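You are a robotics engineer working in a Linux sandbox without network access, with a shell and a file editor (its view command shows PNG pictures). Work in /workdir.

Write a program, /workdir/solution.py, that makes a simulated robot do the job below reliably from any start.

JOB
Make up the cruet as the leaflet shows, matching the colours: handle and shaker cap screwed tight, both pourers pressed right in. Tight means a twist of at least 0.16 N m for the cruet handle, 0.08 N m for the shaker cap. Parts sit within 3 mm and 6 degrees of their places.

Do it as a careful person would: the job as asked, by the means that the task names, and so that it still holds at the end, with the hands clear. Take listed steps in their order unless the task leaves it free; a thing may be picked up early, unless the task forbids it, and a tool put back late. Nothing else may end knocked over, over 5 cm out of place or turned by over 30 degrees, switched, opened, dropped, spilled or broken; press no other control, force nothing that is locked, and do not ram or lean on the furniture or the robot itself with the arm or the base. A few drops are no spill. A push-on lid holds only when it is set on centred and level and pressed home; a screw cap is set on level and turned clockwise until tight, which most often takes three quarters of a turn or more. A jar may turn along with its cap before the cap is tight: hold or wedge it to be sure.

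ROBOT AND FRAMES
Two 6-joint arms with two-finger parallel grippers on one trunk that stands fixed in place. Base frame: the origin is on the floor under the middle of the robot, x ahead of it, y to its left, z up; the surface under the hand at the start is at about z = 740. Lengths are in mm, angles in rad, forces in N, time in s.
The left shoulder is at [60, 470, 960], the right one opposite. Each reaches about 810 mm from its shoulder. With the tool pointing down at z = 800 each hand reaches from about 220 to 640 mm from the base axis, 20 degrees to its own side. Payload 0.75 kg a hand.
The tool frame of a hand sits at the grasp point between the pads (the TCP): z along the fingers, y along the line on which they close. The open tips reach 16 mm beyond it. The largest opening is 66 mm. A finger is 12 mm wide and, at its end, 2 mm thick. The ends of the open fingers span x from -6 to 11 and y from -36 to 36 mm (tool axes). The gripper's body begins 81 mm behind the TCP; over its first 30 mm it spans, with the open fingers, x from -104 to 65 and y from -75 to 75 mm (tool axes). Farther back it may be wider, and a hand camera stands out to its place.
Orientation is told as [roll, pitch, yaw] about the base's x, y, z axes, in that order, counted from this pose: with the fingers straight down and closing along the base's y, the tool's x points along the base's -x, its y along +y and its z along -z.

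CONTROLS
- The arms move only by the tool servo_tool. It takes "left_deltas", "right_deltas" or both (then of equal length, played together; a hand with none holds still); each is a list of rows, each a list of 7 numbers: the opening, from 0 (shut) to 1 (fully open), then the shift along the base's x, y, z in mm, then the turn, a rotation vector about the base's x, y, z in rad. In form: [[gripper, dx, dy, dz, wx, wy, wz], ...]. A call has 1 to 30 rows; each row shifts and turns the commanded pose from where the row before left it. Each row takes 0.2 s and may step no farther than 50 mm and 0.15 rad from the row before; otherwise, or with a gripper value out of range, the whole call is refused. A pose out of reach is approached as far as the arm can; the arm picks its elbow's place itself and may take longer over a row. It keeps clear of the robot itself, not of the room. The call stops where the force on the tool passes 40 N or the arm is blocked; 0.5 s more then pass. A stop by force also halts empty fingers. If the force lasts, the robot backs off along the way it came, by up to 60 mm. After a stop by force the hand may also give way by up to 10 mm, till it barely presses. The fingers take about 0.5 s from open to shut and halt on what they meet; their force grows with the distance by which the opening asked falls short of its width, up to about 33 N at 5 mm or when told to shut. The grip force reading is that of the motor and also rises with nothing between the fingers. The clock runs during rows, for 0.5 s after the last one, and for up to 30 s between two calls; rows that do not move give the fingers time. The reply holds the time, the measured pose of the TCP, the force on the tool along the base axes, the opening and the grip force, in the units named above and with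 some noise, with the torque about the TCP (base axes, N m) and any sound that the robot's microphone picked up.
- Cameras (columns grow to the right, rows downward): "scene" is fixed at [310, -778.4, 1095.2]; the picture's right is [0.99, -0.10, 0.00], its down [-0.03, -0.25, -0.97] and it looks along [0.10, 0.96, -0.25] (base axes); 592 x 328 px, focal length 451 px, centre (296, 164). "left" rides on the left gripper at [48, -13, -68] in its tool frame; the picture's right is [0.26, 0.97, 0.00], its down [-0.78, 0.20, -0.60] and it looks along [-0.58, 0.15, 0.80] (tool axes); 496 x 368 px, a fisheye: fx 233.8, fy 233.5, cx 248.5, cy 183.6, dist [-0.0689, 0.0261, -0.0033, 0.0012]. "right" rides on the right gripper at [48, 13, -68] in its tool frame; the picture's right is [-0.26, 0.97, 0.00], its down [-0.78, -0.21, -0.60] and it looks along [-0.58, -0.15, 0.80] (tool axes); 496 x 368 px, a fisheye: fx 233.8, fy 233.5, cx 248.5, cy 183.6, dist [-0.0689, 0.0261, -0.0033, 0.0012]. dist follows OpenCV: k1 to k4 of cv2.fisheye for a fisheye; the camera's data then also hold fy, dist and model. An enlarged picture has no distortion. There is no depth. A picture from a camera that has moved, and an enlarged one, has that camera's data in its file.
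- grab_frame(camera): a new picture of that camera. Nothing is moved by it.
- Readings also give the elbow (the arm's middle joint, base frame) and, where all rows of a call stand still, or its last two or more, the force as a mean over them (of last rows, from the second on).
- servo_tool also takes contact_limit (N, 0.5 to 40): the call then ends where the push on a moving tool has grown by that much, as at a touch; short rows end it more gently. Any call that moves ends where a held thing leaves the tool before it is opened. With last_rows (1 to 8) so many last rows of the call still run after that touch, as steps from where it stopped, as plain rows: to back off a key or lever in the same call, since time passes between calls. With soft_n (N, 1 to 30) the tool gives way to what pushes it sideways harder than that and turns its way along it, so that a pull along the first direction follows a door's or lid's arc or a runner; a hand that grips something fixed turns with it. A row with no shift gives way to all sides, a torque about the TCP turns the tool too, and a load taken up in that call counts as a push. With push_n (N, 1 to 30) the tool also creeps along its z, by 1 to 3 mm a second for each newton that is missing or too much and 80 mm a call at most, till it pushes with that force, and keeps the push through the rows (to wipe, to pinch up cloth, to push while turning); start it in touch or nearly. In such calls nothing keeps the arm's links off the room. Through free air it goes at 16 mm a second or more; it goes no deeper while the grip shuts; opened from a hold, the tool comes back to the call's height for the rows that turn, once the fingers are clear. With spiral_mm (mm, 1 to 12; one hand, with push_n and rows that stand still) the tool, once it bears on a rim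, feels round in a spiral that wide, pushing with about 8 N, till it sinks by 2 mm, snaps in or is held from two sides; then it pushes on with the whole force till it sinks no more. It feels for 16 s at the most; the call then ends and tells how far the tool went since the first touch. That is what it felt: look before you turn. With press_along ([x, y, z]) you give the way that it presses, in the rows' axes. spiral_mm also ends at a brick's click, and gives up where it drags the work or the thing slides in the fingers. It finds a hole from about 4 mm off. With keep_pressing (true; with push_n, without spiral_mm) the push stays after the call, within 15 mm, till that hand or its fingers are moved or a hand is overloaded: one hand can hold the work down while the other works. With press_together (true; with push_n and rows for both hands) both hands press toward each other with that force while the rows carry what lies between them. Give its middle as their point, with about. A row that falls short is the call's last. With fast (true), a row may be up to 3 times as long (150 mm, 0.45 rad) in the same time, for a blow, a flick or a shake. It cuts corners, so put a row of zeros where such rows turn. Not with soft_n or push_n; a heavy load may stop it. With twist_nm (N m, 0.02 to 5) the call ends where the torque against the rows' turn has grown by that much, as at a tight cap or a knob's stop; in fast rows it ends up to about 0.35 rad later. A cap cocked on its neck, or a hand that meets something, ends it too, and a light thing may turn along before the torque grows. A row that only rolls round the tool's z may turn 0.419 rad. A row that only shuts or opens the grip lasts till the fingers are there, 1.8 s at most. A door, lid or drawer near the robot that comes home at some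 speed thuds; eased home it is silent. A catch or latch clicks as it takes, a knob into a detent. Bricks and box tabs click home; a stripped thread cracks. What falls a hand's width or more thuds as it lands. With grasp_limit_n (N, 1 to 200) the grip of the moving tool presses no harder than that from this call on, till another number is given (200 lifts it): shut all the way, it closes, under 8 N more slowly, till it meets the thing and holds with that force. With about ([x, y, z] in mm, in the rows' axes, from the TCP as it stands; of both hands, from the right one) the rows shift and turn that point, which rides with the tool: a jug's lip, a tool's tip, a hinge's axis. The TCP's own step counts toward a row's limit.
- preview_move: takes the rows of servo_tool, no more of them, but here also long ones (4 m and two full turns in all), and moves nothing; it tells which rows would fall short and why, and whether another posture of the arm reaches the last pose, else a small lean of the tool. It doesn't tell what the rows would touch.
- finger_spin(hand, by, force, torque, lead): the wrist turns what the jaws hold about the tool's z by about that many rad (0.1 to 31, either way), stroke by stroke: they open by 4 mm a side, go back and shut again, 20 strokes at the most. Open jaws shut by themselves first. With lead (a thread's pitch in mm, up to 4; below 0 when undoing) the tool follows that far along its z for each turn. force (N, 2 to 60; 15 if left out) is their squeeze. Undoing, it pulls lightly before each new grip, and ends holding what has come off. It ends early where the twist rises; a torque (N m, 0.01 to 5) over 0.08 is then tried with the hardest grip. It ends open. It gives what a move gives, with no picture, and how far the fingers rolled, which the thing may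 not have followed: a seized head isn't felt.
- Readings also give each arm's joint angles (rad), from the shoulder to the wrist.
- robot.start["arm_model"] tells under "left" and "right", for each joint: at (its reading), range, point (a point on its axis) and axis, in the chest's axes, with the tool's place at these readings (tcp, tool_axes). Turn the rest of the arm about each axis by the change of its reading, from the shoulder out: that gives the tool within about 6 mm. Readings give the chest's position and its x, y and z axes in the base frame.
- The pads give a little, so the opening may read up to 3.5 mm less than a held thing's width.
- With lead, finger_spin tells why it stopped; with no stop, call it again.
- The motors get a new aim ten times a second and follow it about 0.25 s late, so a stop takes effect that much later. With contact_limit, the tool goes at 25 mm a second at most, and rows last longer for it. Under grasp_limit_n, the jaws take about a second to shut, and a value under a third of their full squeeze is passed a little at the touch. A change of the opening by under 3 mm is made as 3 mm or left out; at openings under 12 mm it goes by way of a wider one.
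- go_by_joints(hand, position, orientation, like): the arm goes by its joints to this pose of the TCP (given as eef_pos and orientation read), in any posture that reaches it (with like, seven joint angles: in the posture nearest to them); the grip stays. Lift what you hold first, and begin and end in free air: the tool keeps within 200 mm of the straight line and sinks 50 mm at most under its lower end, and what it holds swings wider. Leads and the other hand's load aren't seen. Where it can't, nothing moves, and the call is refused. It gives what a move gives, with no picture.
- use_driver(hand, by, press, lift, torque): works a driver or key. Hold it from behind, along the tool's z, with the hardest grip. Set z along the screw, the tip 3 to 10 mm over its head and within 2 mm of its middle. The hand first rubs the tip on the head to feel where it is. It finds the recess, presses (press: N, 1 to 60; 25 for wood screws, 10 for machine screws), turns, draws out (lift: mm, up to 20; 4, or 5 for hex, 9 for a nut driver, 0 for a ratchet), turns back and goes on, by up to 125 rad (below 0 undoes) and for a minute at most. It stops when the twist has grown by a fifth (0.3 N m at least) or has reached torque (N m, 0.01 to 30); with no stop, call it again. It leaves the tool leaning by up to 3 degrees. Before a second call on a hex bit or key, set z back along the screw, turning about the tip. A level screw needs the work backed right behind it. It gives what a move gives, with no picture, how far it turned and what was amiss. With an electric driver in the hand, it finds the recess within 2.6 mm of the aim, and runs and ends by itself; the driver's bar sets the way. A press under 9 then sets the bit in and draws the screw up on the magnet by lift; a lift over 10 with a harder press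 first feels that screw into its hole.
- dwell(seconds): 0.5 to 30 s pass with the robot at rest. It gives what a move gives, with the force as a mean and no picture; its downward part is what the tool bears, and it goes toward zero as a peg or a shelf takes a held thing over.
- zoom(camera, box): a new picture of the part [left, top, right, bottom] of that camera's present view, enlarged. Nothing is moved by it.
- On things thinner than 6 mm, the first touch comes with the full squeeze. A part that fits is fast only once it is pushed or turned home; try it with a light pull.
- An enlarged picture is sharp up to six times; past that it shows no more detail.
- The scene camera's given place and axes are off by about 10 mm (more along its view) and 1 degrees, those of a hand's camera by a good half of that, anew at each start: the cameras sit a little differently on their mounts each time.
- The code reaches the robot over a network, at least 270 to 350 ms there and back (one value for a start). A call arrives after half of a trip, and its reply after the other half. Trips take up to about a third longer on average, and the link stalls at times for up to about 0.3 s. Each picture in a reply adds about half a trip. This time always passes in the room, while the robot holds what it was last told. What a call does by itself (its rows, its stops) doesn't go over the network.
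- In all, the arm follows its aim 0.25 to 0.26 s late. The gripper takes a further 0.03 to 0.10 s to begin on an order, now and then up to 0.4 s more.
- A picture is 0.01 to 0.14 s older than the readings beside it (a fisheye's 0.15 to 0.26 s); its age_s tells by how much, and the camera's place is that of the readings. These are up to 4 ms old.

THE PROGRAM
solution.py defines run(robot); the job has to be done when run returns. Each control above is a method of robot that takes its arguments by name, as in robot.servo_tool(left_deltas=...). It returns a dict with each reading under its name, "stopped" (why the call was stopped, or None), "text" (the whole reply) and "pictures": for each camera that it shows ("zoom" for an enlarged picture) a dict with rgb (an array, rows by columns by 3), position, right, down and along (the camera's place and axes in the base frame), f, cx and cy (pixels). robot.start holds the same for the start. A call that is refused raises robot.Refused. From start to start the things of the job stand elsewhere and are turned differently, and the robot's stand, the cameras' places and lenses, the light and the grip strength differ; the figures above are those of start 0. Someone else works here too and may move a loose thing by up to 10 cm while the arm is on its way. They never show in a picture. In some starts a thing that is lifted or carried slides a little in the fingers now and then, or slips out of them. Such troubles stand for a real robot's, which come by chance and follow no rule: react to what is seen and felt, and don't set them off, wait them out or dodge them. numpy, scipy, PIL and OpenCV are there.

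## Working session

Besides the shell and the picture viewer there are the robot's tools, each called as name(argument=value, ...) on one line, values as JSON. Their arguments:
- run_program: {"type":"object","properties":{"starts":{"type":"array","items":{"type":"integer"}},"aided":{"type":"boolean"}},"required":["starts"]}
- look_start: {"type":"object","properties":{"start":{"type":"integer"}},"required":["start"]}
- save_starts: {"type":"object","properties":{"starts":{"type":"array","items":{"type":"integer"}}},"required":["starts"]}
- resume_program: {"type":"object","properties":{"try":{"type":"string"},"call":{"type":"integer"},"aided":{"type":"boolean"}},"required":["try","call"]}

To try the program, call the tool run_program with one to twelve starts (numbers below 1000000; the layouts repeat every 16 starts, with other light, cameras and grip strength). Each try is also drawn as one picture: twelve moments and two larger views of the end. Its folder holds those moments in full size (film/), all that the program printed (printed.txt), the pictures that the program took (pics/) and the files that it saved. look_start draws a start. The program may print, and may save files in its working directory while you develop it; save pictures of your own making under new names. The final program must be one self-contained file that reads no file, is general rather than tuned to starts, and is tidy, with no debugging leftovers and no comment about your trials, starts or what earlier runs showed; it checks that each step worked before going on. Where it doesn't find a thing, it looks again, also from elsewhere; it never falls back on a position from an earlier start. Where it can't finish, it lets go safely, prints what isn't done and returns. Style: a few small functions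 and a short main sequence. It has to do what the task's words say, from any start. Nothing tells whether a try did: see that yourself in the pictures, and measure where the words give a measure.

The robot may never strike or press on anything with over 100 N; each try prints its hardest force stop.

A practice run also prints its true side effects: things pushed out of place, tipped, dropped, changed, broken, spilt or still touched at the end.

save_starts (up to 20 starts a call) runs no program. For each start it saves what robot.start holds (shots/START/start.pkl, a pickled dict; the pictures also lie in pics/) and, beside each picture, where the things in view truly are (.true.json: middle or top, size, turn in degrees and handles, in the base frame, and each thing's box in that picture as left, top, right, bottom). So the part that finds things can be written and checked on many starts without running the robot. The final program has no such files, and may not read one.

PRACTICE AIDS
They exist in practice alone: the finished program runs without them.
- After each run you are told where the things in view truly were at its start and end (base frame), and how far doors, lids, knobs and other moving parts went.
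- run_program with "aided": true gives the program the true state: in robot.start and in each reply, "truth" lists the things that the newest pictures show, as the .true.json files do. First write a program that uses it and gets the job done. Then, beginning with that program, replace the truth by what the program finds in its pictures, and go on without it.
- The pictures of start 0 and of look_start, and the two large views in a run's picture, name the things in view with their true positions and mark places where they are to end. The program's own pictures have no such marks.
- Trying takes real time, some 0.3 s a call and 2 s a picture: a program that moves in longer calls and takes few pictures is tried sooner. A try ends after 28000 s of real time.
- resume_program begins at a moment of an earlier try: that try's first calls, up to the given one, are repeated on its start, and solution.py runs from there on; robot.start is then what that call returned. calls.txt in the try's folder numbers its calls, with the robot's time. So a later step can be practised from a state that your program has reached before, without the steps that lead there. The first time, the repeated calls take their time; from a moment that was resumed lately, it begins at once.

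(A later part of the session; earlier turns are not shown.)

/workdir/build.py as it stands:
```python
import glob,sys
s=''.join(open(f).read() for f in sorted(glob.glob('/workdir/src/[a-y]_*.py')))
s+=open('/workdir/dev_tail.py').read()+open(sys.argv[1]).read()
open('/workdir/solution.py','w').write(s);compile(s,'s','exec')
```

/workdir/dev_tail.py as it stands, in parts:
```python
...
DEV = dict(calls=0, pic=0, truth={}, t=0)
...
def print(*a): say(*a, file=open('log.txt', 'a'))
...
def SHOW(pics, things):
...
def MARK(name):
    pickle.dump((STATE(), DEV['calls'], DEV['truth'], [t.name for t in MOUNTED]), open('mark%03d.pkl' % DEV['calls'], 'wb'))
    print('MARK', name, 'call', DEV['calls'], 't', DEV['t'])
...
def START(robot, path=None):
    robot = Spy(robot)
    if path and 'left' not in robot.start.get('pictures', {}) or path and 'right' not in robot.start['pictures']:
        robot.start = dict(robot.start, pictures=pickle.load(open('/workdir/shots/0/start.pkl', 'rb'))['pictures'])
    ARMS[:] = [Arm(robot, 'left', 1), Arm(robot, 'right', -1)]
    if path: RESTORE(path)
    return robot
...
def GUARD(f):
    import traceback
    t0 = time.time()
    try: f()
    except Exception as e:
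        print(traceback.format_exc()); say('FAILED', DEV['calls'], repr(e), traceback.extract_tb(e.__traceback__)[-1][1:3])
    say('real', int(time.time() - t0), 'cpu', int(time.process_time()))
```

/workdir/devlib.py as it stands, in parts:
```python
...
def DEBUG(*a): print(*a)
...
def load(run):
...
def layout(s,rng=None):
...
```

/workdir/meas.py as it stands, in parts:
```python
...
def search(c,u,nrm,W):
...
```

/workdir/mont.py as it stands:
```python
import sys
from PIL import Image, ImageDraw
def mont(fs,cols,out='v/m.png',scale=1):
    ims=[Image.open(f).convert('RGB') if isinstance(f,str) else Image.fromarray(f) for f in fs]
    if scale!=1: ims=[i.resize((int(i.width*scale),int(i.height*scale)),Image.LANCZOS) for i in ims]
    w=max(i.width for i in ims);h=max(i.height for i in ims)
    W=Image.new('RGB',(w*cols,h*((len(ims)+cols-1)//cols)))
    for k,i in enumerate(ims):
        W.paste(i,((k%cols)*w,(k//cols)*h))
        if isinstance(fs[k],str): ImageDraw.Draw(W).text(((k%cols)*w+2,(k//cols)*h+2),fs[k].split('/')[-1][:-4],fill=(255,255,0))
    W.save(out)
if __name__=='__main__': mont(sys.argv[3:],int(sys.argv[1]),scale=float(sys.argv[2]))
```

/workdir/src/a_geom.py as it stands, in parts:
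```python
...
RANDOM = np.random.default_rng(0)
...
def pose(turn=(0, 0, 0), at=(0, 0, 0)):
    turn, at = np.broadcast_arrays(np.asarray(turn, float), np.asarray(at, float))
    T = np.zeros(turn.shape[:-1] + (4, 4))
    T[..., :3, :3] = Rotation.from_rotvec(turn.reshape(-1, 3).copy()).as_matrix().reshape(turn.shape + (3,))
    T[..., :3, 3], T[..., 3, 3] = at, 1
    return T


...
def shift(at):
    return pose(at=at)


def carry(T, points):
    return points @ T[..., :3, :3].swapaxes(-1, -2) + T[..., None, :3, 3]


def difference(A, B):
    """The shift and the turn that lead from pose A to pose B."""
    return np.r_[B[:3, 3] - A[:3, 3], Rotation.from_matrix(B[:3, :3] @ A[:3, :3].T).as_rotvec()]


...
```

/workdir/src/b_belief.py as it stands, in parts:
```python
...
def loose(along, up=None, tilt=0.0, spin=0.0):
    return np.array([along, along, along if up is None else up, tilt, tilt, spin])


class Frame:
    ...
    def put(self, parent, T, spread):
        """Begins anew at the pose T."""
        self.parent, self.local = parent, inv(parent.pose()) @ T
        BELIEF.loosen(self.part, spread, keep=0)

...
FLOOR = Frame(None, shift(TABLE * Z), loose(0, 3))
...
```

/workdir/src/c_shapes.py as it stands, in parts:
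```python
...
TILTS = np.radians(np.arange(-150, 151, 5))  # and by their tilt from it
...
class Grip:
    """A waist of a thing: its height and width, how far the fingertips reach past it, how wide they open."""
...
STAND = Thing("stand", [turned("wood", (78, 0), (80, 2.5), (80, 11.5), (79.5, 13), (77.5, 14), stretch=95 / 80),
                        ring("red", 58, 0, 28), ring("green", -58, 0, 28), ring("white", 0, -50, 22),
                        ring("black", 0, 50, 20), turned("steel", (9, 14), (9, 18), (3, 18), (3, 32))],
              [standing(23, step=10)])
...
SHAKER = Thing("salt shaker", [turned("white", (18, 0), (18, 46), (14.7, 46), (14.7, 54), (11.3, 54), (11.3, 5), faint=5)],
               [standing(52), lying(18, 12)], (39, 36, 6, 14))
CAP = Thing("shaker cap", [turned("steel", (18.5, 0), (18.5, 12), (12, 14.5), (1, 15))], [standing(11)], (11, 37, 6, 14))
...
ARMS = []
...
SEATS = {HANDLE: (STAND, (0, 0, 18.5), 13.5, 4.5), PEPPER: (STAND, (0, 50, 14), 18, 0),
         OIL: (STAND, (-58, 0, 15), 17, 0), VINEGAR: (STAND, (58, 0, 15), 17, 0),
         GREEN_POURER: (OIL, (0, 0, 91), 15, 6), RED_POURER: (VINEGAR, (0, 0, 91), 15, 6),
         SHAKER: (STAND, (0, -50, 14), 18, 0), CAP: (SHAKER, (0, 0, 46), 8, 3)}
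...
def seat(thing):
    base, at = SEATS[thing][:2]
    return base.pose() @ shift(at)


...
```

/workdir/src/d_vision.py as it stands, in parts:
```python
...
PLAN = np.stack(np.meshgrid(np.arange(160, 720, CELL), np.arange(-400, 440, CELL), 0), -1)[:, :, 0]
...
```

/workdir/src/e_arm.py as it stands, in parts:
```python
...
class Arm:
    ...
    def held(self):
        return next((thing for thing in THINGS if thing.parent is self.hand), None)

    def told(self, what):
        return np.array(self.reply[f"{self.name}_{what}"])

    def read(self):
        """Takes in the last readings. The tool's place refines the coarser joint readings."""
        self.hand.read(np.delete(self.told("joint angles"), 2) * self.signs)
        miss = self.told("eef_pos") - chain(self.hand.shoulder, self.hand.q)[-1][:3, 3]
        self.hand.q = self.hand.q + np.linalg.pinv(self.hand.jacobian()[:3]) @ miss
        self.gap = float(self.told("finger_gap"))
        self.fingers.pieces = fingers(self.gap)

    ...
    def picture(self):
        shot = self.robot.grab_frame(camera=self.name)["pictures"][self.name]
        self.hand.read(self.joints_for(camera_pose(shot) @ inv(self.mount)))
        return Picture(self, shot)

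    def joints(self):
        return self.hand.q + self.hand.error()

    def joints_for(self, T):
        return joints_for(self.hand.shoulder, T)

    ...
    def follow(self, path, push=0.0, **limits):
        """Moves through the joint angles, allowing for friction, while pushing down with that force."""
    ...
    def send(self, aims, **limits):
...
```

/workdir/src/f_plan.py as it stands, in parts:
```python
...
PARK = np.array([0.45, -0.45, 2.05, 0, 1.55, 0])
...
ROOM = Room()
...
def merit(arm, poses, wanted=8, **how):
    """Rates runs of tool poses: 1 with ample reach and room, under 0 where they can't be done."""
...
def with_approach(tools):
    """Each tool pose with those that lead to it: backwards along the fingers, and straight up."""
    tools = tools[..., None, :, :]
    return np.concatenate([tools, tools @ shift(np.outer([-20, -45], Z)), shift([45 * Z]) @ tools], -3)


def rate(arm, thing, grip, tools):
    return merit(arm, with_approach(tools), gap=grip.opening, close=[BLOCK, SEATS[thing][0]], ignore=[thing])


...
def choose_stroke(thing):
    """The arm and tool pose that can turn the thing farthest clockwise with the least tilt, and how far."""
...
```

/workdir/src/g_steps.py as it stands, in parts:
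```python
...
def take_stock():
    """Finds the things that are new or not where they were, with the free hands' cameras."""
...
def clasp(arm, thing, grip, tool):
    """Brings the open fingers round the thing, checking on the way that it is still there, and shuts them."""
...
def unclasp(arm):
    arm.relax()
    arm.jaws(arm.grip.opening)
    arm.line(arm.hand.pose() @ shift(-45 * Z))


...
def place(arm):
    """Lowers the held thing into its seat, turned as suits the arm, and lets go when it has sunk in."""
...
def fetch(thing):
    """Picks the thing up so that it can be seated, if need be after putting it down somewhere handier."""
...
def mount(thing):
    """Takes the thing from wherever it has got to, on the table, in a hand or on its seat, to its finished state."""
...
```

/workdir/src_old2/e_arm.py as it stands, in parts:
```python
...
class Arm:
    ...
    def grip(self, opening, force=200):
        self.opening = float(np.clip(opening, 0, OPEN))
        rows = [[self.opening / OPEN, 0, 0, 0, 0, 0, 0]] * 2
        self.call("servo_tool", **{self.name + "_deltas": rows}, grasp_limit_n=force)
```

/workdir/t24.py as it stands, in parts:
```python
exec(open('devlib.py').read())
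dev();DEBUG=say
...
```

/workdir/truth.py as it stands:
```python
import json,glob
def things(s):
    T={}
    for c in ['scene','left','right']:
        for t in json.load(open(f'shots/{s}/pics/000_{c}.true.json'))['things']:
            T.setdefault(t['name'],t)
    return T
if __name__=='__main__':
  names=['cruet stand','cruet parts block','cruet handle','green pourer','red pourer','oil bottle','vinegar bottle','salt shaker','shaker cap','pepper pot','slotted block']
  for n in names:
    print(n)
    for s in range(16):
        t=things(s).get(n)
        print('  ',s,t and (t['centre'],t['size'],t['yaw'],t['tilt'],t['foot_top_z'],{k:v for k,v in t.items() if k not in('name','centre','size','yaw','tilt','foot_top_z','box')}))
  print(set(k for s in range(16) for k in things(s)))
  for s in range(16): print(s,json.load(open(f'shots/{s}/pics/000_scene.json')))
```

```bash
cd /workdir; for s in 52 56 60; do echo == $s; sed -n '/MARK down shaker cap/,$p' runs/032_start$s/log.txt | grep  "twisted\|wound\|done shaker\|seat shaker cap\|Trouble\|stroke\|# stock shaker\|shaker\*3" | cut -c1-150; done
```

```text
== 52
  stroke left -20.0 120 60
  twisted -59.0 [ 5.8 -8.6  9.2] [-0.12  0.07  0.14]
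  stroke left 30.0 320 100
  twisted -19.0 [-3.8  8.4 -0.2] [-0.07 -0.07 -0.15]
  wound [ 9.6 -9.9 12.9] [-0.09 -0.08  0.36]
  look 812 stand 0.74 saltsh 0.63 saltsh*3 0.66 shaker 0.64 shaker*3 0.66
  # done shaker  err [-1.   0.4  0.7] tilt 1.2 0 true 372 37 810 yaw 5
  off seat shaker cap 0.2 2.8 0.5
Trouble: the shaker cap isn't right home
  # stock shaker  err [-0.5  0.4  0.8] tilt 0.7 0 true 372 37 810 yaw 5
  stroke left 30.0 320 100
  twisted -100.0 [ 4.3 -6.2 14.6] [ 0.   -0.14  0.09]
  stroke left 30.0 320 100
  twisted -14.0 [-5.1 10.4  1.5] [-0.04 -0.03 -0.16]
  wound [ 10.9 -10.7  12. ] [-0.21 -0.15  0.32]
  look 886 stand 0.65 saltsh 0.51 saltsh*3 0.57 shaker 0.61 shaker*3 0.61 shaker*8 0.65
  # done shaker  err [-1.7  0.1 -0.2] tilt 0.5 0 true 370 38 810 yaw -113
  off seat shaker cap 0.3 3.4 0.2
Trouble: the shaker cap isn't right home
  # stock shaker  err [ 0.  -0.   0.5] tilt 0.2 0 true 370 38 810 yaw -113
  stroke left 30.0 320 100
  twisted -100.0 [ 7.1 -8.6 13.3] [-0.02 -0.05  0.1 ]
  stroke left 30.0 320 100
  twisted -28.0 [-2.6  6.8  0.2] [-0.04 -0.03 -0.15]
  stroke left -25.0 130 80
  twisted -79.0 [  6.9 -10.5   9. ] [-0.09  0.04  0.14]
  stroke left -25.0 130 80
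  twisted -79.0 [ 6.  -9.8  6.6] [-0.08 -0.02  0.14]
  stroke left -25.0 130 80
  twisted -79.0 [ 6.3 -8.9  9. ] [-0.12  0.01  0.18]
  stroke left -25.0 130 80
  twisted -1.0 [-4.5  9.   0.4] [-0.05 -0.1  -0.11]
  wound [10.5 -9.3 11.4] [-0.24 -0.04  0.33]
  # done shaker  err [-0.1  0.1 -0.6] tilt 0.1 0 true 366 40 808 yaw -137
  off seat shaker cap 0.4 -0.1 0.1
MARK done shaker cap call 1032 t 1971.0
  # stock shaker  err [0.4 0.1 0.2] tilt 0.1 0 true 366 40 808 yaw -137
== 56
  stroke left -20.0 120 60
  twisted -59.0 [ 7.  -9.8  5.9] [-0.05 -0.05  0.14]
  stroke left -25.0 130 80
  twisted -10.0 [-5.   9.8 -0.3] [-0.08 -0.14 -0.13]
  wound [ 9.4 -9.7 11. ] [-0.07  0.    0.26]
  # done shaker  err [-1.8  0.9  0.9] tilt 1.0 0 true 400 29 810 yaw 96
  off seat shaker cap 0.3 3.1 0.4
Trouble: the shaker cap isn't right home
  # stock shaker  err [-0.9  1.1  0.9] tilt 0.8 0 true 400 29 810 yaw 96
  stroke left -25.0 130 80
  twisted -80.0 [ 5.1 -6.5 11.1] [-0.09  0.08  0.1 ]
  stroke left -25.0 130 80
  twisted -80.0 [ 5.8 -8.5  7. ] [-0.05 -0.06  0.11]
  stroke left -25.0 130 80
  twisted -12.0 [-4.6  8.3 -0.5] [-0.06 -0.12 -0.12]
  wound [  9.9 -11.3   9.8] [-0.23  0.    0.29]
  # done shaker  err [-1.3 -0.   0.6] tilt 1.0 0 true 399 30 809 yaw -86
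  off seat shaker cap 0.2 2.1 0.3
MARK done shaker cap call 807 t 1439.0
  # stock shaker  err [-0.8  0.3  0.5] tilt 0.5 0 true 399 30 809 yaw -86
== 60
  stroke right -25.0 130 80
  look 777 stand 0.61 stand*3 0.62 saltsh 0.74 shaker 0.58 shaker*3 0.58 shaker*8 0.59
  look 779 stand 0.66 saltsh 0.70 shaker 0.65 shaker*3 0.66
  twisted -80.0 [6.4 7.1 7.6] [ 0.05 -0.02  0.11]
  stroke right -25.0 130 80
  look 795 stand 0.62 stand*3 0.63 saltsh 0.76 shaker 0.62 shaker*3 0.62 shaker*8 0.64
  look 797 stand 0.66 saltsh 0.75 shaker 0.64 shaker*3 0.61 shaker*8 0.65
  twisted -10.0 [-2.2 -1.9 -0.6] [ 0.08 -0.06 -0.08]
  wound [ 6.1 10.6 10.1] [0.11 0.04 0.19]
  # done shaker  err [-1.  -0.7  0.9] tilt 0.4 0 true 361 -57 810 yaw 8
  off seat shaker cap 0.4 2.9 0.3
Trouble: the shaker cap isn't right home
  # stock shaker  err [-1.2 -0.8  1.3] tilt 0.7 0 true 361 -57 810 yaw 8
  stroke right -25.0 130 80
  look 850 stand 0.64 stand*3 0.63 saltsh 0.77 shaker 0.60 shaker*3 0.65
  twisted -15.0 [-3.6 -2.1 -0.1] [ 0.06 -0.09 -0.12]
  wound [ 6.8 10.5  8.1] [ 0.04 -0.1   0.28]
  # done shaker  err [-1.  -1.4  0.7] tilt 0.5 0 true 360 -58 810 yaw -25
  off seat shaker cap 0.0 2.8 0.3
Trouble: the shaker cap isn't right home
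  # stock shaker  err [-1.3 -2.   1.5] tilt 0.7 0 true 360 -58 810 yaw -25
  stroke right -25.0 130 80
  look 907 stand 0.62 stand*3 0.62 saltsh 0.69 shaker 0.60 shaker*3 0.57 shaker*8 0.56
  twisted -80.0 [5.2 8.5 7.8] [ 0.09 -0.01  0.04]
  stroke right -25.0 130 80
  look 926 stand 0.63 stand*3 0.63 saltsh 0.69 shaker 0.65 shaker*3 0.66
  twisted -80.0 [4.8 4.5 8.8] [-0.01 -0.14  0.14]
  stroke right -25.0 130 80
  twisted -80.0 [6.9 8.3 6.1] [ 0.04 -0.02  0.15]
  stroke right -25.0 130 80
  twisted -80.0 [6.  7.4 7.5] [-0.01 -0.02  0.12]
  stroke right -25.0 130 80
  twisted -75.0 [-1.2 -1.   1.1] [-0.05 -0.08 -0.03]
  stroke right -25.0 130 80
  look 1000 stand 0.58 stand*3 0.59 saltsh 0.77 shaker 0.65 shaker*3 0.61 shaker*8 0.61
  twisted -80.0 [3.8 4.6 6.1] [ 0.06 -0.07  0.1 ]
  stroke right -25.0 130 80
  twisted -75.0 [-1.5 -2.2  0.6] [-0.02 -0.1  -0.06]
  stroke right -25.0 130 80
  look 1035 stand 0.62 stand*3 0.62 saltsh 0.78 shaker 0.62 shaker*3 0.62 shaker*8 0.65
  twisted -80.0 [4.1 5.1 6.9] [ 0.21 -0.17  0.05]
  stroke right -25.0 130 80
  look 1051 stand 0.61 stand*3 0.60 saltsh 0.73 shaker 0.63 shaker*3 0.64 shaker*8 0.70
  twisted -80.0 [6.2 7.4 9.3] [-0.07 -0.08  0.12]
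  stroke right -25.0 130 80
  twisted -17.0 [-3.4 -2.4 -0.4] [ 0.06 -0.09 -0.07]
  wound [6.  8.1 9.2] [ 0.05 -0.06  0.21]
  # done shaker  err [-0.3 -1.1  0.5] tilt 0.6 0 true 356 -63 808 yaw -93
  off seat shaker cap 0.1 0.3 0.2
MARK done shaker cap call 1088 t 2210.8
  # stock shaker  err [-0.2 -1.   1.2] tilt 0.4 0 true 356 -63 808 yaw -93
```

```bash
cd /workdir; cat > t25.py <<'E'
import pickle,glob,re,sys,numpy as np
def wrap(a): return (a+60)%360-60
for run in sorted(glob.glob('runs/03[02]_start*')) if len(sys.argv)<2 else sorted(sum([glob.glob('runs/%s*'%a) for a in sys.argv[1:]],[])):
    log=open(run+'/log.txt').read()
    for name,base,key in (('shaker cap','salt shaker','shaker cap'),('cruet handle','cruet stand','handle')):
        m=re.search('MARK mounted %s call (\d+)'%key,log);e=re.findall('MARK done %s call (\d+)'%key,log)
        if not m or not e: continue
        seq=[]
        for f in sorted(glob.glob(run+'/snap*.pkl'),key=lambda f:int(re.findall(r'\d+',f)[-1])):
            k=int(re.findall(r'\d+',f)[-1])
            if int(m[1])<=k<=int(e[-1]):
                T=pickle.load(open(f,'rb'))[3];seq.append((T[name]['yaw'],T[base]['yaw'],T[name]['centre'][2]))
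        seq=np.array(seq);d=wrap(-np.diff(seq[:,:2],axis=0));use=np.abs(d).max(1)>1.5
        rel=(d[:,0]-d[:,1])
        print(run[5:],key[-6:],'rel %d'%rel.sum(),'base %d'%d[:,1].sum(),'z',seq[-1,2],' '.join('%d/%d'%(a,b) for a,b in zip(rel[use],d[use,1]))[-90:])
E
python3 t25.py 2>/dev/null | sort -k2,2 -s
```

```text
030_start32 er cap rel 538 base 70 z 808.0 79/-1 79/1 84/-2 75/-3 88/-1 80/1 53/21 0/38 0/16
030_start37 er cap rel 541 base 267 z 808.0 38/-2 79/-1 90/-1 86/2 79/1 61/14 66/23 20/70 22/65 -1/74 1/22
030_start38 er cap rel 540 base 149 z 808.0 74/2 99/-2 98/0 96/13 94/0 79/16 1/104 -1/16
030_start41 er cap rel 402 base 13 z 808.0 71/-3 56/1 60/0 58/-1 60/0 79/1 18/15
030_start43 er cap rel 539 base 614 z 808.0 41/-1 83/-1 19/69 66/22 22/68 27/66 84/-1 80/-1 67/10 41/48 1/86 1/66 -1/86 9/75 -1/22
030_start44 er cap rel 534 base 70 z 808.0 71/1 45/27 89/-1 89/1 89/2 86/3 65/20 0/17
030_start45 er cap rel 539 base 60 z 808.0 38/-2 60/0 63/0 65/0 58/1 58/1 61/1 60/0 56/3 20/41 0/15
032_start48 er cap rel 540 base 6 z 808.0 60/-1 78/1 62/-1 80/1 80/-1 82/0 78/0 20/7
032_start49 er cap rel 539 base 30 z 808.0 42/-4 79/2 82/0 81/-2 82/-2 81/-1 76/4 17/7 -1/26
032_start50 er cap rel 540 base 22 z 808.0 47/-1 85/-3 80/-2 79/1 83/-3 79/0 73/5 14/25
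032_start51 er cap rel 542 base 14 z 808.0 74/-3 79/2 101/-1 100/2 98/-2 83/1 7/15
032_start52 er cap rel 537 base 66 z 808.0 60/-2 26/17 98/2 -7/25 104/-2 25/-1 82/0 81/1 66/8 2/18
032_start55 er cap rel 540 base 8 z 808.0 41/-1 80/0 79/0 79/3 82/-1 80/0 78/1 21/6
032_start56 er cap rel 217 base 43 z 809.0 50/13 6/9 80/3 82/1 -1/17
032_start58 er cap rel 540 base 487 z 808.0 40/0 24/67 18/18 86/-2 16/76 30/61 8/80 20/72 10/80 107/-4 88/5 81/7 0/8 12/19
032_start60 er cap rel 534 base 411 z 808.0 69/22 29/4 23/10 89/-2 57/33 11/79 22/67 29/56 4/64 28/53 80/1 78/-2 15/26
032_start61 er cap rel 538 base 172 z 808.0 39/-2 75/3 84/-1 79/3 74/2 82/0 79/7 17/55 1/84 8/21
032_start62 er cap rel 536 base 12 z 808.0 42/-2 77/-1 81/2 79/1 77/0 82/0 76/3 22/9
032_start63 er cap rel 539 base 203 z 808.0 48/16 62/-1 62/0 58/1 59/1 64/20 8/79 18/74 81/-2 72/8 7/7
030_start32 handle rel 1454 base -8 z 839.0 54/-1 125/-1 119/-1 125/-1 119/-1 135/-3 131/0 129/0 129/-1 107/3 118/0 131/2 24/0 8/-4
030_start35 handle rel 1439 base 2 z 839.0 269/0 269/0 269/0 267/2 269/0 96/0
030_start37 handle rel 1440 base 10 z 839.0 102/0 270/0 268/3 271/0 272/0 258/10 0/-3
030_start38 handle rel 1441 base -2 z 839.0 125/-2 268/0 269/-1 266/2 268/0 245/1 0/-2
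030_start39 handle rel 1440 base -1 z 839.0 100/0 268/0 269/0 269/0 270/0 264/1
030_start41 handle rel 1440 base 0 z 839.0 269/0 170/0 269/1 269/0 271/0 192/0
030_start42 handle rel 1440 base -10 z 839.0 104/-2 124/-2 146/-3 133/-1 133/0 134/0 133/0 151/0 129/0 141/-1 104/1 8/-2
030_start43 handle rel 1440 base 1 z 839.0 149/0 272/0 271/0 271/0 270/0 207/1
030_start44 handle rel 1441 base -7 z 839.0 155/-2 152/0 150/0 148/0 168/0 189/0 271/-1 208/-1 0/-3
030_start45 handle rel 1441 base 10 z 839.0 166/5 271/0 270/0 270/0 271/0 193/9 1/-3
030_start47 handle rel 1439 base -7 z 839.0 61/-2 151/0 149/0 161/0 158/1 159/0 158/0 159/-1 158/0 121/-1 4/-4
032_start48 handle rel 1456 base -13 z 839.0 94/-2 136/-3 117/0 110/0 121/-1 124/0 112/-1 118/0 133/-1 131/-1 129/-1 127/1 4/-4
032_start49 handle rel 1440 base 2 z 839.0 269/0 269/0 268/1 268/2 270/0 92/0 4/-1
032_start50 handle rel 1440 base -12 z 839.0 101/-3 136/-2 118/-1 142/0 139/-1 140/0 142/0 141/-1 132/0 139/0 105/0 5/-4
032_start51 handle rel 1439 base 0 z 839.0 250/1 268/1 269/0 270/0 269/0 106/-1 7/-1
032_start52 handle rel 1440 base 2 z 839.0 125/-3 123/-2 119/1 125/3 133/0 132/0 128/2 128/0 138/0 130/0 137/1 22/0
032_start55 handle rel 1440 base 6 z 839.0 111/0 268/2 270/0 270/-1 269/1 252/4
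032_start56 handle rel 1452 base -4 z 839.0 80/-1 98/1 103/0 126/-2 119/-1 105/1 112/-1 111/1 117/0 122/-1 123/0 116/0 110/0 10/-1
032_start58 handle rel 1441 base -5 z 839.0 89/0 119/-1 144/-2 123/-1 112/0 117/1 121/0 138/-1 119/0 118/0 122/0 109/-1 10/0
032_start60 handle rel 1440 base -5 z 839.0 152/-1 142/0 151/-1 152/0 150/-1 149/0 190/0 189/0 155/-1 10/-1
032_start61 handle rel 1455 base -1 z 839.0 267/0 270/0 269/0 269/0 269/1 106/0 5/-1
032_start62 handle rel 1441 base -2 z 839.0 141/0 269/0 269/0 271/-2 269/0 222/2 0/-2
032_start63 handle rel 1441 base -8 z 839.0 111/-1 134/-1 135/-2 133/0 117/0 131/0 143/0 138/0 137/0 136/0 118/-2 8/-2
```

```bash
cd /workdir; cat > m2.py <<'E'
def Y3():
    ARMS[0].robot.grab_frame(camera='scene'); T = DEV['truth']
    return np.array([T[n]['yaw'] for n in ('shaker cap', 'salt shaker', 'cruet stand')])
def stroke(arm, tool, angle, push, pieces, label=''):
    clasp(arm, CAP, CAP.grips[0], tool)
    y0 = Y3(); f0 = arm.told('contact_force')
    arm.follow(arm.joints()[None], push=push)
    T = arm.hand.pose(); axis = carry(T, arm.grip.pinch[None])[0]
    path = arm.joints_for(pose(-np.linspace(0, angle, pieces * 3 + 1)[1:, None] * Z, axis) @ shift(-axis) @ T)
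    print('stroke', label, 'push', push, f0, arm.told('contact_force'), arm.told('ft_torque'))
    for k in range(pieces):
        q = path[3 * k:3 * k + 3]
        if k: 
            aims = arm.aim + q - path[3 * k - 1]; arm.send(aims)
        else: arm.follow(q, push=push)
        F, M = arm.told('contact_force'), arm.told('ft_torque')
        y = (y0 - Y3() + 90) % 360 - 90
        print('   hand %4.0f' % -np.degrees(difference(T, arm.hand.pose())[5]), 'cap-shaker', y[0] - y[1], 'shaker', y[1], 'stand', y[2], F, M, 'tool z %.2f' % -(M @ arm.hand.pose()[:3, 2]))
    unclasp(arm)
def main():
    take_stock()
    mount(SHAKER)
    fetch(CAP)
    place(next(a for a in ARMS if a.held()))
    MARK('cap on')
    for angle, push, pieces in [(4.2, 16, 6), (4.2, 16, 6), (1.4, 16, 14), (.7, 8, 4), (.7, 16, 4), (.7, 24, 4), (.7, 32, 4), (.7, 0, 4)]:
        arm, tool, most = choose_stroke(CAP)
        stroke(arm, tool, min(angle, most), push, pieces)
        MARK('stroke')
def run(robot):
    START(robot)
    GUARD(main)
E
python3 build.py m2.py
```

```text
(no output)
```

run_program(starts=[49,55], aided=true)

```text
start 49: the program ran to its end; ended at 164 s after 84 calls; force stops 0; side effects: none; picture: runs/033_start49/film.png
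truly, at the start (base frame, mm): cruet stand middle [351.0, 85.0, 756.0], turned -97.0 degrees; oil bottle middle [481.0, 235.0, 793.0], turned 90.0 degrees; vinegar bottle middle [412.0, -128.0, 793.0], turned -18.0 degrees; salt shaker middle [402.0, 271.0, 767.0], turned -80.0 degrees; pepper pot middle [539.0, -120.0, 769.0], turned 74.0 degrees; cruet handle middle [543.0, 75.0, 826.0], turned 90.0 degrees; green pourer middle [565.0, 216.0, 751.0], turned -118.0 degrees; red pourer middle [485.0, 76.0, 751.0], turned 164.0 degrees; shaker cap middle [277.0, 248.0, 747.0], turned 85.0 degrees; burner bar middle [533.0, -208.0, 775.0], turned -90.0 degrees; burner bar middle [533.0, -242.0, 775.0], turned -90.0 degrees; cruet parts block middle [543.0, 75.0, 751.0], turned -90.0 degrees; slotted block middle [533.0, -242.0, 751.0], turned -90.0 degrees; burner bar middle [533.0, -276.0, 775.0], turned -90.0 degrees; thumb nut middle [648.0, -225.0, 747.0], turned 90.0 degrees; cruet leaflet middle [725.0, 83.0, 873.0], turned -86.0 degrees
truly, at the end (base frame, mm): cruet stand middle [352.0, 85.0, 756.0], turned -97.0 degrees; oil bottle middle [481.0, 235.0, 793.0], turned 90.0 degrees; vinegar bottle middle [412.0, -128.0, 793.0], turned -18.0 degrees; salt shaker middle [302.0, 89.0, 781.0], turned -176.0 degrees; pepper pot middle [539.0, -120.0, 769.0], turned 74.0 degrees; cruet handle middle [543.0, 75.0, 826.0], turned 90.0 degrees; green pourer middle [565.0, 216.0, 751.0], turned -118.0 degrees; red pourer middle [485.0, 76.0, 751.0], turned 164.0 degrees; shaker cap middle [338.0, 244.0, 747.0], turned 82.0 degrees; cruet parts block middle [543.0, 75.0, 751.0], turned -90.0 degrees; burner bar middle [533.0, -276.0, 775.0], turned -90.0 degrees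; burner bar middle [533.0, -242.0, 775.0], turned -90.0 degrees; burner frame middle [555.0, -450.0, 794.0], turned -90.0 degrees; burner bar middle [533.0, -208.0, 775.0], turned -90.0 degrees; slotted block middle [533.0, -242.0, 751.0], turned -90.0 degrees
FAILED 84 Trouble("the shaker cap isn't where it was") (1213, 'look')
real 215 cpu 22

start 55: the program ran to its end; ended at 546 s after 360 calls; force stops 0; side effects: none; picture: runs/033_start55/film.png
truly, at the start (base frame, mm): cruet stand middle [384.0, 32.0, 756.0], turned -89.0 degrees; oil bottle middle [411.0, 209.0, 793.0], turned 51.0 degrees; vinegar bottle middle [463.0, -123.0, 793.0], turned -129.0 degrees; salt shaker middle [334.0, 227.0, 767.0], turned 91.0 degrees; pepper pot middle [299.0, -170.0, 769.0], turned 139.0 degrees; cruet handle middle [544.0, 75.0, 826.0], turned 92.0 degrees; green pourer middle [502.0, 131.0, 751.0], turned 148.0 degrees; red pourer middle [560.0, -154.0, 751.0], turned 82.0 degrees; shaker cap middle [263.0, 190.0, 747.0], turned 91.0 degrees; cruet parts block middle [544.0, 75.0, 751.0], turned -88.0 degrees; burner bar middle [533.0, -258.0, 775.0], turned -90.0 degrees; burner bar middle [533.0, -292.0, 775.0], turned -90.0 degrees
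truly, at the end (base frame, mm): cruet stand middle [381.0, 34.0, 756.0], turned -91.0 degrees; oil bottle middle [411.0, 209.0, 793.0], turned 51.0 degrees; vinegar bottle middle [463.0, -123.0, 793.0], turned -129.0 degrees; salt shaker middle [331.0, 34.0, 781.0], turned 167.0 degrees; pepper pot middle [299.0, -170.0, 769.0], turned 139.0 degrees; cruet handle middle [544.0, 75.0, 826.0], turned 92.0 degrees; green pourer middle [502.0, 131.0, 751.0], turned 148.0 degrees; red pourer middle [560.0, -154.0, 751.0], turned 82.0 degrees; shaker cap middle [331.0, 34.0, 808.0], turned -13.0 degrees; cruet parts block middle [544.0, 75.0, 751.0], turned -88.0 degrees; burner bar middle [533.0, -258.0, 775.0], turned -90.0 degrees; burner bar middle [533.0, -326.0, 775.0], turned -90.0 degrees; burner bar middle [533.0, -292.0, 775.0], turned -90.0 degrees; slotted block middle [533.0, -292.0, 751.0], turned -90.0 degrees; cruet leaflet middle [746.0, -11.0, 873.0], turned -96.0 degrees; burner frame middle [555.0, -500.0, 794.0], turned -90.0 degrees
real 786 cpu 41
```

```bash
cd /workdir; sed -n '/MARK cap on/,$p' runs/033_start55/log.txt | grep -v "look\|route\|# at\|gap"
```

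```text
MARK cap on call 124 t 235.9
  stroke left -5.0 140 270
stroke  push 16 [-3.4  5.9  3.9] [ 4.3 -6.6 17.4] [ 0.08 -0.09 -0.05]
   hand   39 cap-shaker 39.0 shaker 0.0 stand 0.0 [ 6.4 -9.8  9.1] [-0.14  0.01  0.13] tool z 0.14
   hand   80 cap-shaker 78.0 shaker 1.0 stand 0.0 [ 5.1 -7.  10.7] [0.13 0.02 0.07] tool z 0.06
   hand  120 cap-shaker 117.0 shaker 2.0 stand 0.0 [ 2.1 -1.6  8.3] [-0.09 -0.25  0.07] tool z 0.06
   hand  160 cap-shaker 158.0 shaker 2.0 stand 0.0 [-1.8  2.6  6.8] [-0.15 -0.39  0.08] tool z 0.05
   hand -160 cap-shaker 198.0 shaker 2.0 stand 0.0 [-0.4 -0.3  6.1] [-0.3  -0.34  0.05] tool z 0.01
   hand -120 cap-shaker 237.0 shaker 2.0 stand 0.0 [-1.9  3.   6.9] [-0.36 -0.12  0.11] tool z 0.08
MARK stroke call 155 t 281.3
  stroke left 0.0 140 270
stroke  push 16 [-1.8  3.1  2. ] [ 3.5 -6.4 16.4] [0.08 0.12 0.07]
   hand   40 cap-shaker 39.0 shaker 0.0 stand 0.0 [-2.9  2.  16.4] [0.04 0.14 0.15] tool z 0.15
   hand   80 cap-shaker 79.0 shaker 0.0 stand 0.0 [-1.5  0.4 16.6] [0.11 0.18 0.12] tool z 0.12
   hand  120 cap-shaker 118.0 shaker 1.0 stand 0.0 [ 0.7  0.2 16.6] [ 0.2  -0.02  0.1 ] tool z 0.10
   hand  160 cap-shaker 158.0 shaker 1.0 stand 0.0 [-1.   1.2 15.9] [ 0.01 -0.16  0.14] tool z 0.14
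   hand -160 cap-shaker 197.0 shaker 2.0 stand 0.0 [ 1.5 -2.2 16.8] [ 0.06 -0.11  0.09] tool z 0.09
   hand -120 cap-shaker 237.0 shaker 2.0 stand 0.0 [ 1.9 -3.9 16.1] [ 0.02 -0.09  0.09] tool z 0.09
MARK stroke call 187 t 332.9
  stroke left 0.0 140 270
stroke  push 16 [-2.5  3.8  2.1] [-0.9 -0.1 17.4] [ 0.   -0.05  0.02]
   hand    5 cap-shaker 5.0 shaker 0.0 stand 0.0 [-0.6  1.  17.7] [ 0.01 -0.04  0.15] tool z 0.15
   hand   11 cap-shaker 11.0 shaker 0.0 stand 0.0 [-3.1  4.7 18.6] [-0.08 -0.08  0.09] tool z 0.09
   hand   17 cap-shaker 17.0 shaker 0.0 stand 0.0 [-2.3  1.7 18.1] [0.08 0.01 0.09] tool z 0.09
   hand   23 cap-shaker 22.0 shaker 1.0 stand 0.0 [-3.2  4.1 19.5] [-0.03 -0.02  0.15] tool z 0.15
   hand   28 cap-shaker 27.0 shaker 1.0 stand 0.0 [ 0.3 -0.5 17.3] [0.   0.22 0.11] tool z 0.11
   hand   34 cap-shaker 33.0 shaker 1.0 stand 0.0 [-0.8  1.2 15.8] [ 0.01 -0.02  0.12] tool z 0.12
   hand   40 cap-shaker 39.0 shaker 1.0 stand 0.0 [-0.3  0.3 16.6] [0.   0.03 0.08] tool z 0.08
   hand   45 cap-shaker 43.0 shaker 2.0 stand 0.0 [-0.8  1.5 16.9] [0.05 0.01 0.17] tool z 0.17
   hand   51 cap-shaker 49.0 shaker 2.0 stand 0.0 [-0.5  0.9 17.1] [0.08 0.04 0.16] tool z 0.16
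   hand   56 cap-shaker 54.0 shaker 3.0 stand 0.0 [ 0.4 -2.6 18. ] [0.03 0.25 0.22] tool z 0.22
   hand   62 cap-shaker 58.0 shaker 5.0 stand 0.0 [-0.4  0.2 16.5] [0.1  0.02 0.2 ] tool z 0.20
   hand   68 cap-shaker 62.0 shaker 6.0 stand 0.0 [-0.4  0.  16.5] [ 0.08 -0.01  0.26] tool z 0.26
   hand   74 cap-shaker 65.0 shaker 9.0 stand 0.0 [-0.6 -0.6 17.5] [0.11 0.   0.22] tool z 0.22
   hand   79 cap-shaker 67.0 shaker 13.0 stand 0.0 [-3.5  4.  18.3] [ 0.06 -0.02  0.25] tool z 0.25
MARK stroke call 235 t 395.7
  stroke left 0.0 140 270
stroke  push 8 [-1.5  1.4  3.5] [ 1.2 -0.6  8. ] [ 0.07  0.18 -0.03]
   hand    9 cap-shaker 1.0 shaker 9.0 stand 0.0 [ 3.7 -5.9 10.3] [0.24 0.15 0.26] tool z 0.26
   hand   19 cap-shaker 0.0 shaker 20.0 stand 0.0 [ 2.3 -5.2 11.5] [0.32 0.15 0.25] tool z 0.25
   hand   30 cap-shaker 0.0 shaker 30.0 stand 0.0 [ 3.1 -4.6 11.3] [0.25 0.11 0.22] tool z 0.22
   hand   39 cap-shaker 1.0 shaker 39.0 stand 0.0 [ 1.8 -1.8 11.5] [0.25 0.11 0.2 ] tool z 0.20
MARK stroke call 259 t 426.6
  stroke left 0.0 140 270
stroke  push 16 [-2.2  3.2  3.4] [ 0.6 -1.8 18.6] [0.16 0.15 0.06]
   hand    9 cap-shaker 1.0 shaker 8.0 stand 0.0 [-3.3  3.9 18.6] [-0.13  0.06  0.32] tool z 0.32
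   hand   20 cap-shaker 0.0 shaker 18.0 stand 0.0 [-3.9  4.  18.5] [-0.09 -0.02  0.25] tool z 0.25
   hand   30 cap-shaker 0.0 shaker 28.0 stand 0.0 [ 1.2 -2.9 18.9] [-0.04  0.06  0.26] tool z 0.26
   hand   39 cap-shaker 0.0 shaker 38.0 stand 0.0 [-2.2  4.2 18.2] [-0.1   0.14  0.3 ] tool z 0.30
MARK stroke call 284 t 455.8
  stroke left 0.0 140 270
stroke  push 24 [-1.4  2.2  4.4] [ 1.  -3.5 24.1] [0.   0.14 0.06]
   hand   10 cap-shaker 0.0 shaker 4.0 stand 0.0 [-0.8 -0.6 19.8] [-0.04  0.01  0.21] tool z 0.21
   hand   19 cap-shaker -1.0 shaker 14.0 stand 0.0 [ 1.3 -4.5 20.9] [0.06 0.08 0.3 ] tool z 0.30
   hand   29 cap-shaker -1.0 shaker 24.0 stand 0.0 [-3.   2.2 20.9] [-0.19 -0.11  0.3 ] tool z 0.30
   hand   40 cap-shaker -1.0 shaker 34.0 stand 1.0 [-0.2 -1.  21. ] [0.01 0.03 0.29] tool z 0.29
MARK stroke call 309 t 485.3
  stroke left 0.0 140 270
stroke  push 32 [ 0.7 -1.1  4.4] [ 2.8 -1.4 24. ] [ 0.01  0.08 -0.14]
   hand    9 cap-shaker 1.0 shaker 0.0 stand 0.0 [ 4.2 -7.2 21. ] [-0.03 -0.04  0.32] tool z 0.32
   hand   19 cap-shaker 0.0 shaker 10.0 stand 0.0 [ 4.2 -6.6 20.7] [-0.07 -0.02  0.38] tool z 0.38
   hand   29 cap-shaker 0.0 shaker 19.0 stand 0.0 [ 1.7 -2.2 19.6] [-0.17 -0.03  0.35] tool z 0.35
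   hand   39 cap-shaker 0.0 shaker 29.0 stand 0.0 [ 1.5 -3.6 20. ] [-0.21  0.13  0.42] tool z 0.42
MARK stroke call 334 t 514.6
  stroke left 0.0 140 270
stroke  push 0 [ 3.3 -6.7  6.3] [ 2.2 -4.4  7. ] [0.26 0.14 0.05]
   hand    9 cap-shaker 0.0 shaker 9.0 stand 0.0 [ 1.1 -1.8  2.5] [0.03 0.12 0.15] tool z 0.15
   hand   19 cap-shaker 0.0 shaker 19.0 stand 0.0 [-2.2  2.7  2.3] [-0.15 -0.01  0.19] tool z 0.19
   hand   30 cap-shaker 1.0 shaker 29.0 stand 0.0 [ 2.1 -3.1  4.7] [0.27 0.01 0.14] tool z 0.14
   hand   40 cap-shaker 1.0 shaker 39.0 stand 0.0 [-0.3 -1.9  3.4] [0.21 0.02 0.12] tool z 0.12
MARK stroke call 360 t 545.5
```

```bash
cd /workdir; for r in runs/03[02]_start*; do echo -n "${r:5}: $(grep -m1 '  gap' $r/log.txt | awk '{print $3}')  "; done; echo; sed -n '/MARK mounted shaker cap/,/MARK done/p' runs/032_start58/log.txt | grep "stroke\|twisted\|# at\|gap" | paste - - - - | cut -c1-220; grep -n "MARK mounted shaker cap" runs/032_start58/log.txt;  sed -n 670,720p runs/032_start58/calls.txt | cut -c1-200
```

```text
030_start32: 29.5  030_start35: 28.0  030_start37: 29.9  030_start38: 33.1  030_start39: 25.2  030_start41: 33.0  030_start42: 33.4  030_start43: 29.1  030_start44: 32.9  030_start45: 27.0  030_start46:   030_start47: 22.9  032_start48: 30.6  032_start49: 32.9  032_start50: 32.5  032_start51: 31.7  032_start52: 25.9  032_start55: 32.9  032_start56: 26.9  032_start58: 28.6  032_start60: 24.4  032_start61: 28.1  032_start62: 33.6  032_start63: 21.4  
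  stroke left -10.0 110 40	  # at shaker  err [-0.8  0.7  0.6] tilt 0.2 0 true 390 28 811 yaw 52	  gap 35.9 28.8 [-0.8  0.2  4.5]	  twisted -39.0 [ 6.3 -7.8  7.6] [ 0.01 -0.02  0.05]
  stroke left -25.0 130 80	  # at shaker  err [-0.8 -0.5  1.4] tilt 0.2 0 true 390 29 810 yaw 12	  gap 35.9 28.8 [ 0.3 -0.5  1.2]	  twisted -79.0 [ 6.  -8.8  5.3] [-0.05 -0.08  0.11]
  stroke left -25.0 130 80	  # at shaker  err [-1.3 -0.8  1.3] tilt 0.2 0 true 390 30 810 yaw -79	  gap 35.9 29.6 [-2.3  4.7  2.6]	  twisted -16.0 [-5.2  8.6  1. ] [-0.03 -0.05 -0.1 ]
  stroke left -25.0 130 80	  # at shaker  err [-1.2  0.2  1.1] tilt 0.2 0 true 387 31 810 yaw -115	  gap 35.9 28.9 [-4.6  8.6  2.1]	  twisted -79.0 [ 7.  -8.8  7.3] [-0.02 -0.03  0.09]
  stroke left -25.0 130 80	  # at shaker  err [-0.  -0.6  0.8] tilt 0.3 0 true 387 32 810 yaw 161	  gap 35.9 28.6 [ 2.2 -5.8  5.5]	  twisted -79.0 [ 3.9 -6.   5.5] [-0.29 -0.13  0.1 ]
  stroke left -25.0 130 80	  # at shaker  err [-1.  -0.3  0.7] tilt 0.2 0 true 385 33 810 yaw 69	  gap 35.9 29.7 [ 2.8 -5.4  5.1]	  twisted -79.0 [ 5.8 -7.7  6.7] [-0.03 -0.04  0.15]
  stroke left -25.0 130 80	  # at shaker  err [-0.5 -0.7  1.6] tilt 0.1 0 true 384 34 809 yaw -22	  gap 35.9 28.5 [-2.4  2.6  3.5]	  twisted -79.0 [ 5.9 -7.7  6.7] [-0.05 -0.07  0.13]
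  stroke left -25.0 130 80	  # at shaker  err [-0.2 -0.9  1.3] tilt 0.0 0 true 383 34 809 yaw -110	  gap 35.9 29.2 [-1.9  3.4  0.3]	  twisted -79.0 [ 4.8 -6.2  5.6] [-0.09 -0.07  0.12]
  stroke left -25.0 130 80	  # at shaker  err [-0.9  0.5  1.3] tilt 0.1 0 true 383 34 809 yaw 158	  gap 35.9 29.1 [-2.3  3.5  2.7]	  twisted -79.0 [ 6.1 -9.1  4.8] [-0.11 -0.04  0.13]
  stroke left 30.0 320 100	  # at shaker  err [0.7 0.9 1. ] tilt 0.2 0 true 382 35 809 yaw 68	  gap 35.5 29.2 [  6.  -12.6   0. ]	  twisted -100.0 [ 5.2 -8.6 11.7] [-0.09  0.07  0.08]
  stroke left 30.0 320 100	  # at shaker  err [-0.7  0.7  0.6] tilt 0.4 0 true 382 36 809 yaw -35	  gap 35.9 28.8 [  4.8 -12.9   0.4]	  twisted -101.0 [ 3.4 -4.4 10.6] [-0.29 -0.17  0.  ]
  stroke left 30.0 320 100	  # at shaker  err [ 0.7 -0.   0.9] tilt 0.3 0 true 381 36 808 yaw -128	  gap 36.3 29.1 [ 2.3 -4.5  0. ]	  twisted -100.0 [ 3.8 -6.1  7.2] [-0.29 -0.1   0.01]
  stroke left 30.0 320 100	  # at shaker  err [-0.5  0.3  0.6] tilt 0.3 0 true 381 36 808 yaw 144	  gap 35.9 28.8 [  6.3 -13.5   0.2]	  twisted -20.0 [-3.9  9.2 -0.1] [-0.01 -0.03 -0.14]
  stroke left 30.0 320 100	  # at shaker  err [-0.2  0.2  0.6] tilt 0.4 0 true 380 37 808 yaw 136	  gap 35.9 28.6 [ 2.7 -4.   0.6]	  twisted -12.0 [-3.8  9.   1.1] [-0.09 -0.13 -0.11]
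371:MARK mounted shaker cap call 661 t 1233.8
437:MARK mounted shaker cap call 749 t 1408.2
670 1252.7 s servo_tool
671 1253.8 s servo_tool
672 1255.0 s servo_tool
673 1256.5 s servo_tool
674 1257.7 s servo_tool
675 1260.9 s servo_tool
676 1262.3 s servo_tool
677 1263.8 s servo_tool
678 1265.6 s servo_tool
679 1267.4 s servo_tool
680 1272.3 s servo_tool
681 1272.7 s grab_frame
682 1275.0 s servo_tool
683 1275.4 s grab_frame
684 1277.2 s servo_tool
685 1278.4 s servo_tool
686 1279.6 s servo_tool
687 1280.7 s servo_tool
688 1281.8 s servo_tool
689 1283.0 s servo_tool
690 1284.5 s servo_tool
691 1285.8 s servo_tool
692 1291.9 s servo_tool
693 1293.4 s servo_tool
694 1294.9 s servo_tool
695 1296.6 s servo_tool
696 1298.3 s servo_tool
697 1303.9 s servo_tool
698 1304.3 s grab_frame
699 1306.4 s servo_tool
700 1306.8 s grab_frame
701 1308.6 s servo_tool
702 1309.6 s servo_tool
703 1310.9 s servo_tool
704 1311.9 s servo_tool
705 1313.0 s servo_tool
706 1314.1 s servo_tool
707 1315.3 s servo_tool
708 1317.3 s servo_tool
709 1318.4 s servo_tool
710 1320.8 s servo_tool
711 1321.9 s servo_tool
712 1324.7 s servo_tool
713 1326.2 s servo_tool
714 1327.8 s servo_tool
715 1329.5 s servo_tool
716 1332.7 s servo_tool
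717 1333.1 s grab_frame
718 1338.0 s servo_tool
719 1342.1 s servo_tool
720 1343.6 s servo_tool
```

```bash
cd /workdir; cat > t26.py <<'E'
exec(open('devlib.py').read())
for s in range(16):
    T=layout(s);DEBUG=lambda *a:None
    b=T.get('slotted block')
    if b: ROOM.clutter=norm((np.abs(PLAN[...,:2]-b['centre'][:2])-[65,58]).clip(0),axis=2)
    STAND.put(FLOOR,shift([-12,12,0])@STAND.pose(),loose(0))
    for t in SEATS: t.put(SEATS[t][0],seat(t),loose(0))
    g=Grip(31,36,6,12);out=[]
    R=np.array([merit(arm,with_approach(SHAKER.pose()@g.tools)[...,:3,:,:],gap=g.opening,close=[STAND,CAP],ignore=[SHAKER]) for arm in ARMS])*(np.abs(TILTS)>np.radians(49))[:,None]*(np.abs(TILTS)<1.75)[:,None]
    for k,arm in enumerate(ARMS):
        idx=np.argwhere(R[k]>0.25);best=(0,)
        RANDOM.shuffle(idx)
        for i,j in idx[:25]:
            arm.hand.read(arm.joints_for(SHAKER.pose()@g.tools[i,j]));arm.gap=36
            other=arm.other();cg=CAP.grips[0]
            sel=np.abs(TILTS)<0.8
            r=rate(other,CAP,cg,CAP.pose()@cg.tools[sel])
            fine=r>0.3;length=np.cumprod([np.roll(fine,m,1) for m in range(27)],0).sum(0)
            b=np.unravel_index(length.argmax(),length.shape)
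            best=max(best,(int(length.max())*10,round(np.degrees(TILTS[i])),round(R[k,i,j],1),round(np.degrees(TILTS[sel][b[0]]))))
        arm.hand.read(PARK*arm.signs)
        out.append('%s holds: n=%d %s'%(arm.name,len(idx),best))
    print(s,seat(SHAKER)[:2,3].round(),*out,flush=True)
E
python3 t26.py | sed 's/np.float64//g'
```

```text
0 [398.  34.] left holds: n=39 (0, 60, (1.0), -45) right holds: n=31 (0, 60, (1.0), -45)
1 [289. 103.] left holds: n=0 (0,) right holds: n=0 (0,)
2 [312.  39.] left holds: n=0 (0,) right holds: n=0 (0,)
3 [291.  17.] left holds: n=0 (0,) right holds: n=0 (0,)
4 [378.  32.] left holds: n=30 (0, 60, (0.7), -45) right holds: n=28 (0, 55, (0.8), -45)
5 [336.  87.] left holds: n=8 (0, -50, (1.0), -45) right holds: n=3 (0, -50, (0.8), -45)
6 [386.  87.] left holds: n=39 (0, 60, (1.0), -45) right holds: n=21 (0, 60, (1.0), -45)
7 [322.  43.] left holds: n=2 (0, -50, (0.8), -45) right holds: n=1 (0, -50, (0.3), -45)
8 [395.  32.] left holds: n=36 (0, 60, (1.0), -45) right holds: n=30 (0, 60, (1.0), -45)
9 [322.  -5.] left holds: n=1 (0, -50, (0.5), -45) right holds: n=1 (0, -50, (0.5), -45)
10 [386.  37.] left holds: n=33 (0, 60, (1.0), -45) right holds: n=28 (0, 55, (0.8), -45)
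11 [327. 101.] left holds: n=5 (0, 55, (0.6), -45) right holds: n=0 (0,)
12 [356. -34.] left holds: n=0 (0,) right holds: n=73 (0, 60, (1.0), -45)
13 [304. 139.] left holds: n=0 (0,) right holds: n=0 (0,)
14 [324. 128.] left holds: n=2 (0, -50, (1.0), -45) right holds: n=1 (0, -50, (0.5), -45)
15 [380.  35.] left holds: n=30 (0, 60, (0.8), -45) right holds: n=24 (0, 60, (1.0), -45)
```

```bash
cd /workdir; grep -n "MARK mounted shaker cap" runs/032_start6[03]/log.txt; K=$(grep -m1 "MARK mounted shaker cap" runs/032_start60/log.txt | awk '{print $6}'); cat > m2.py <<E
PATH='/workdir/runs/032_start60/mark$K.pkl'
E
cat >> m2.py <<'E'
def Y3():
    ARMS[0].robot.grab_frame(camera='scene'); T = DEV['truth']
    return np.array([T[n]['yaw'] for n in ('shaker cap', 'salt shaker', 'cruet stand')])
def stroke(arm, tool, angle, push, pieces, label=''):
    clasp(arm, CAP, CAP.grips[0], tool)
    def where(): return (carry(arm.hand.pose(), arm.grip.pinch[None])[0] - CAP.pose()[:3, 3]).round(1)
    y0 = Y3(); print('stroke', label, 'push', push, 'gripped', where(), arm.told('contact_force'))
    SHOW([arm.picture()], [])
    arm.follow(arm.joints()[None], push=push)
    T = arm.hand.pose(); axis = carry(T, arm.grip.pinch[None])[0]
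    path = arm.joints_for(pose(-np.linspace(0, angle, pieces * 3 + 1)[1:, None] * Z, axis) @ shift(-axis) @ T)
    print('   pushed', where(), arm.told('contact_force'), arm.told('ft_torque'), arm.lean.round(1))
    sent = []; send = arm.send; arm.send = lambda aims, **k: sent.append(aims); arm.follow(path, push=push); arm.send = send
    for k in range(pieces):
        arm.send(sent[0][3 * k:3 * k + 3])
        F, M = arm.told('contact_force'), arm.told('ft_torque')
        y = (y0 - Y3() + 90) % 360 - 90
        print('   hand %4.0f' % -np.degrees(difference(T, arm.hand.pose())[5]), 'rel', y[0] - y[1], 'shaker', y[1], where(), F, M, 'gap', arm.gap, 'lag', (1000 * (path[3 * k + 2] - arm.joints())).round())
    SHOW([arm.picture()], [])
    unclasp(arm)
def main():
    for push in (16, 16, 10, 10, 6, 6):
        arm, tool, most = choose_stroke(CAP)
        stroke(arm, tool, most, push, 5)
def run(robot):
    START(robot, PATH)
    GUARD(main)
E
python3 build.py m2.py; head -1 m2.py
```

```text
runs/032_start60/log.txt:453:MARK mounted shaker cap call 772 t 1620.1
runs/032_start60/log.txt:512:MARK mounted shaker cap call 846 t 1766.7
runs/032_start60/log.txt:563:MARK mounted shaker cap call 901 t 1879.6
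runs/032_start63/log.txt:775:MARK mounted shaker cap call 1067 t 2219.8
PATH='/workdir/runs/032_start60/mark772.pkl'
```

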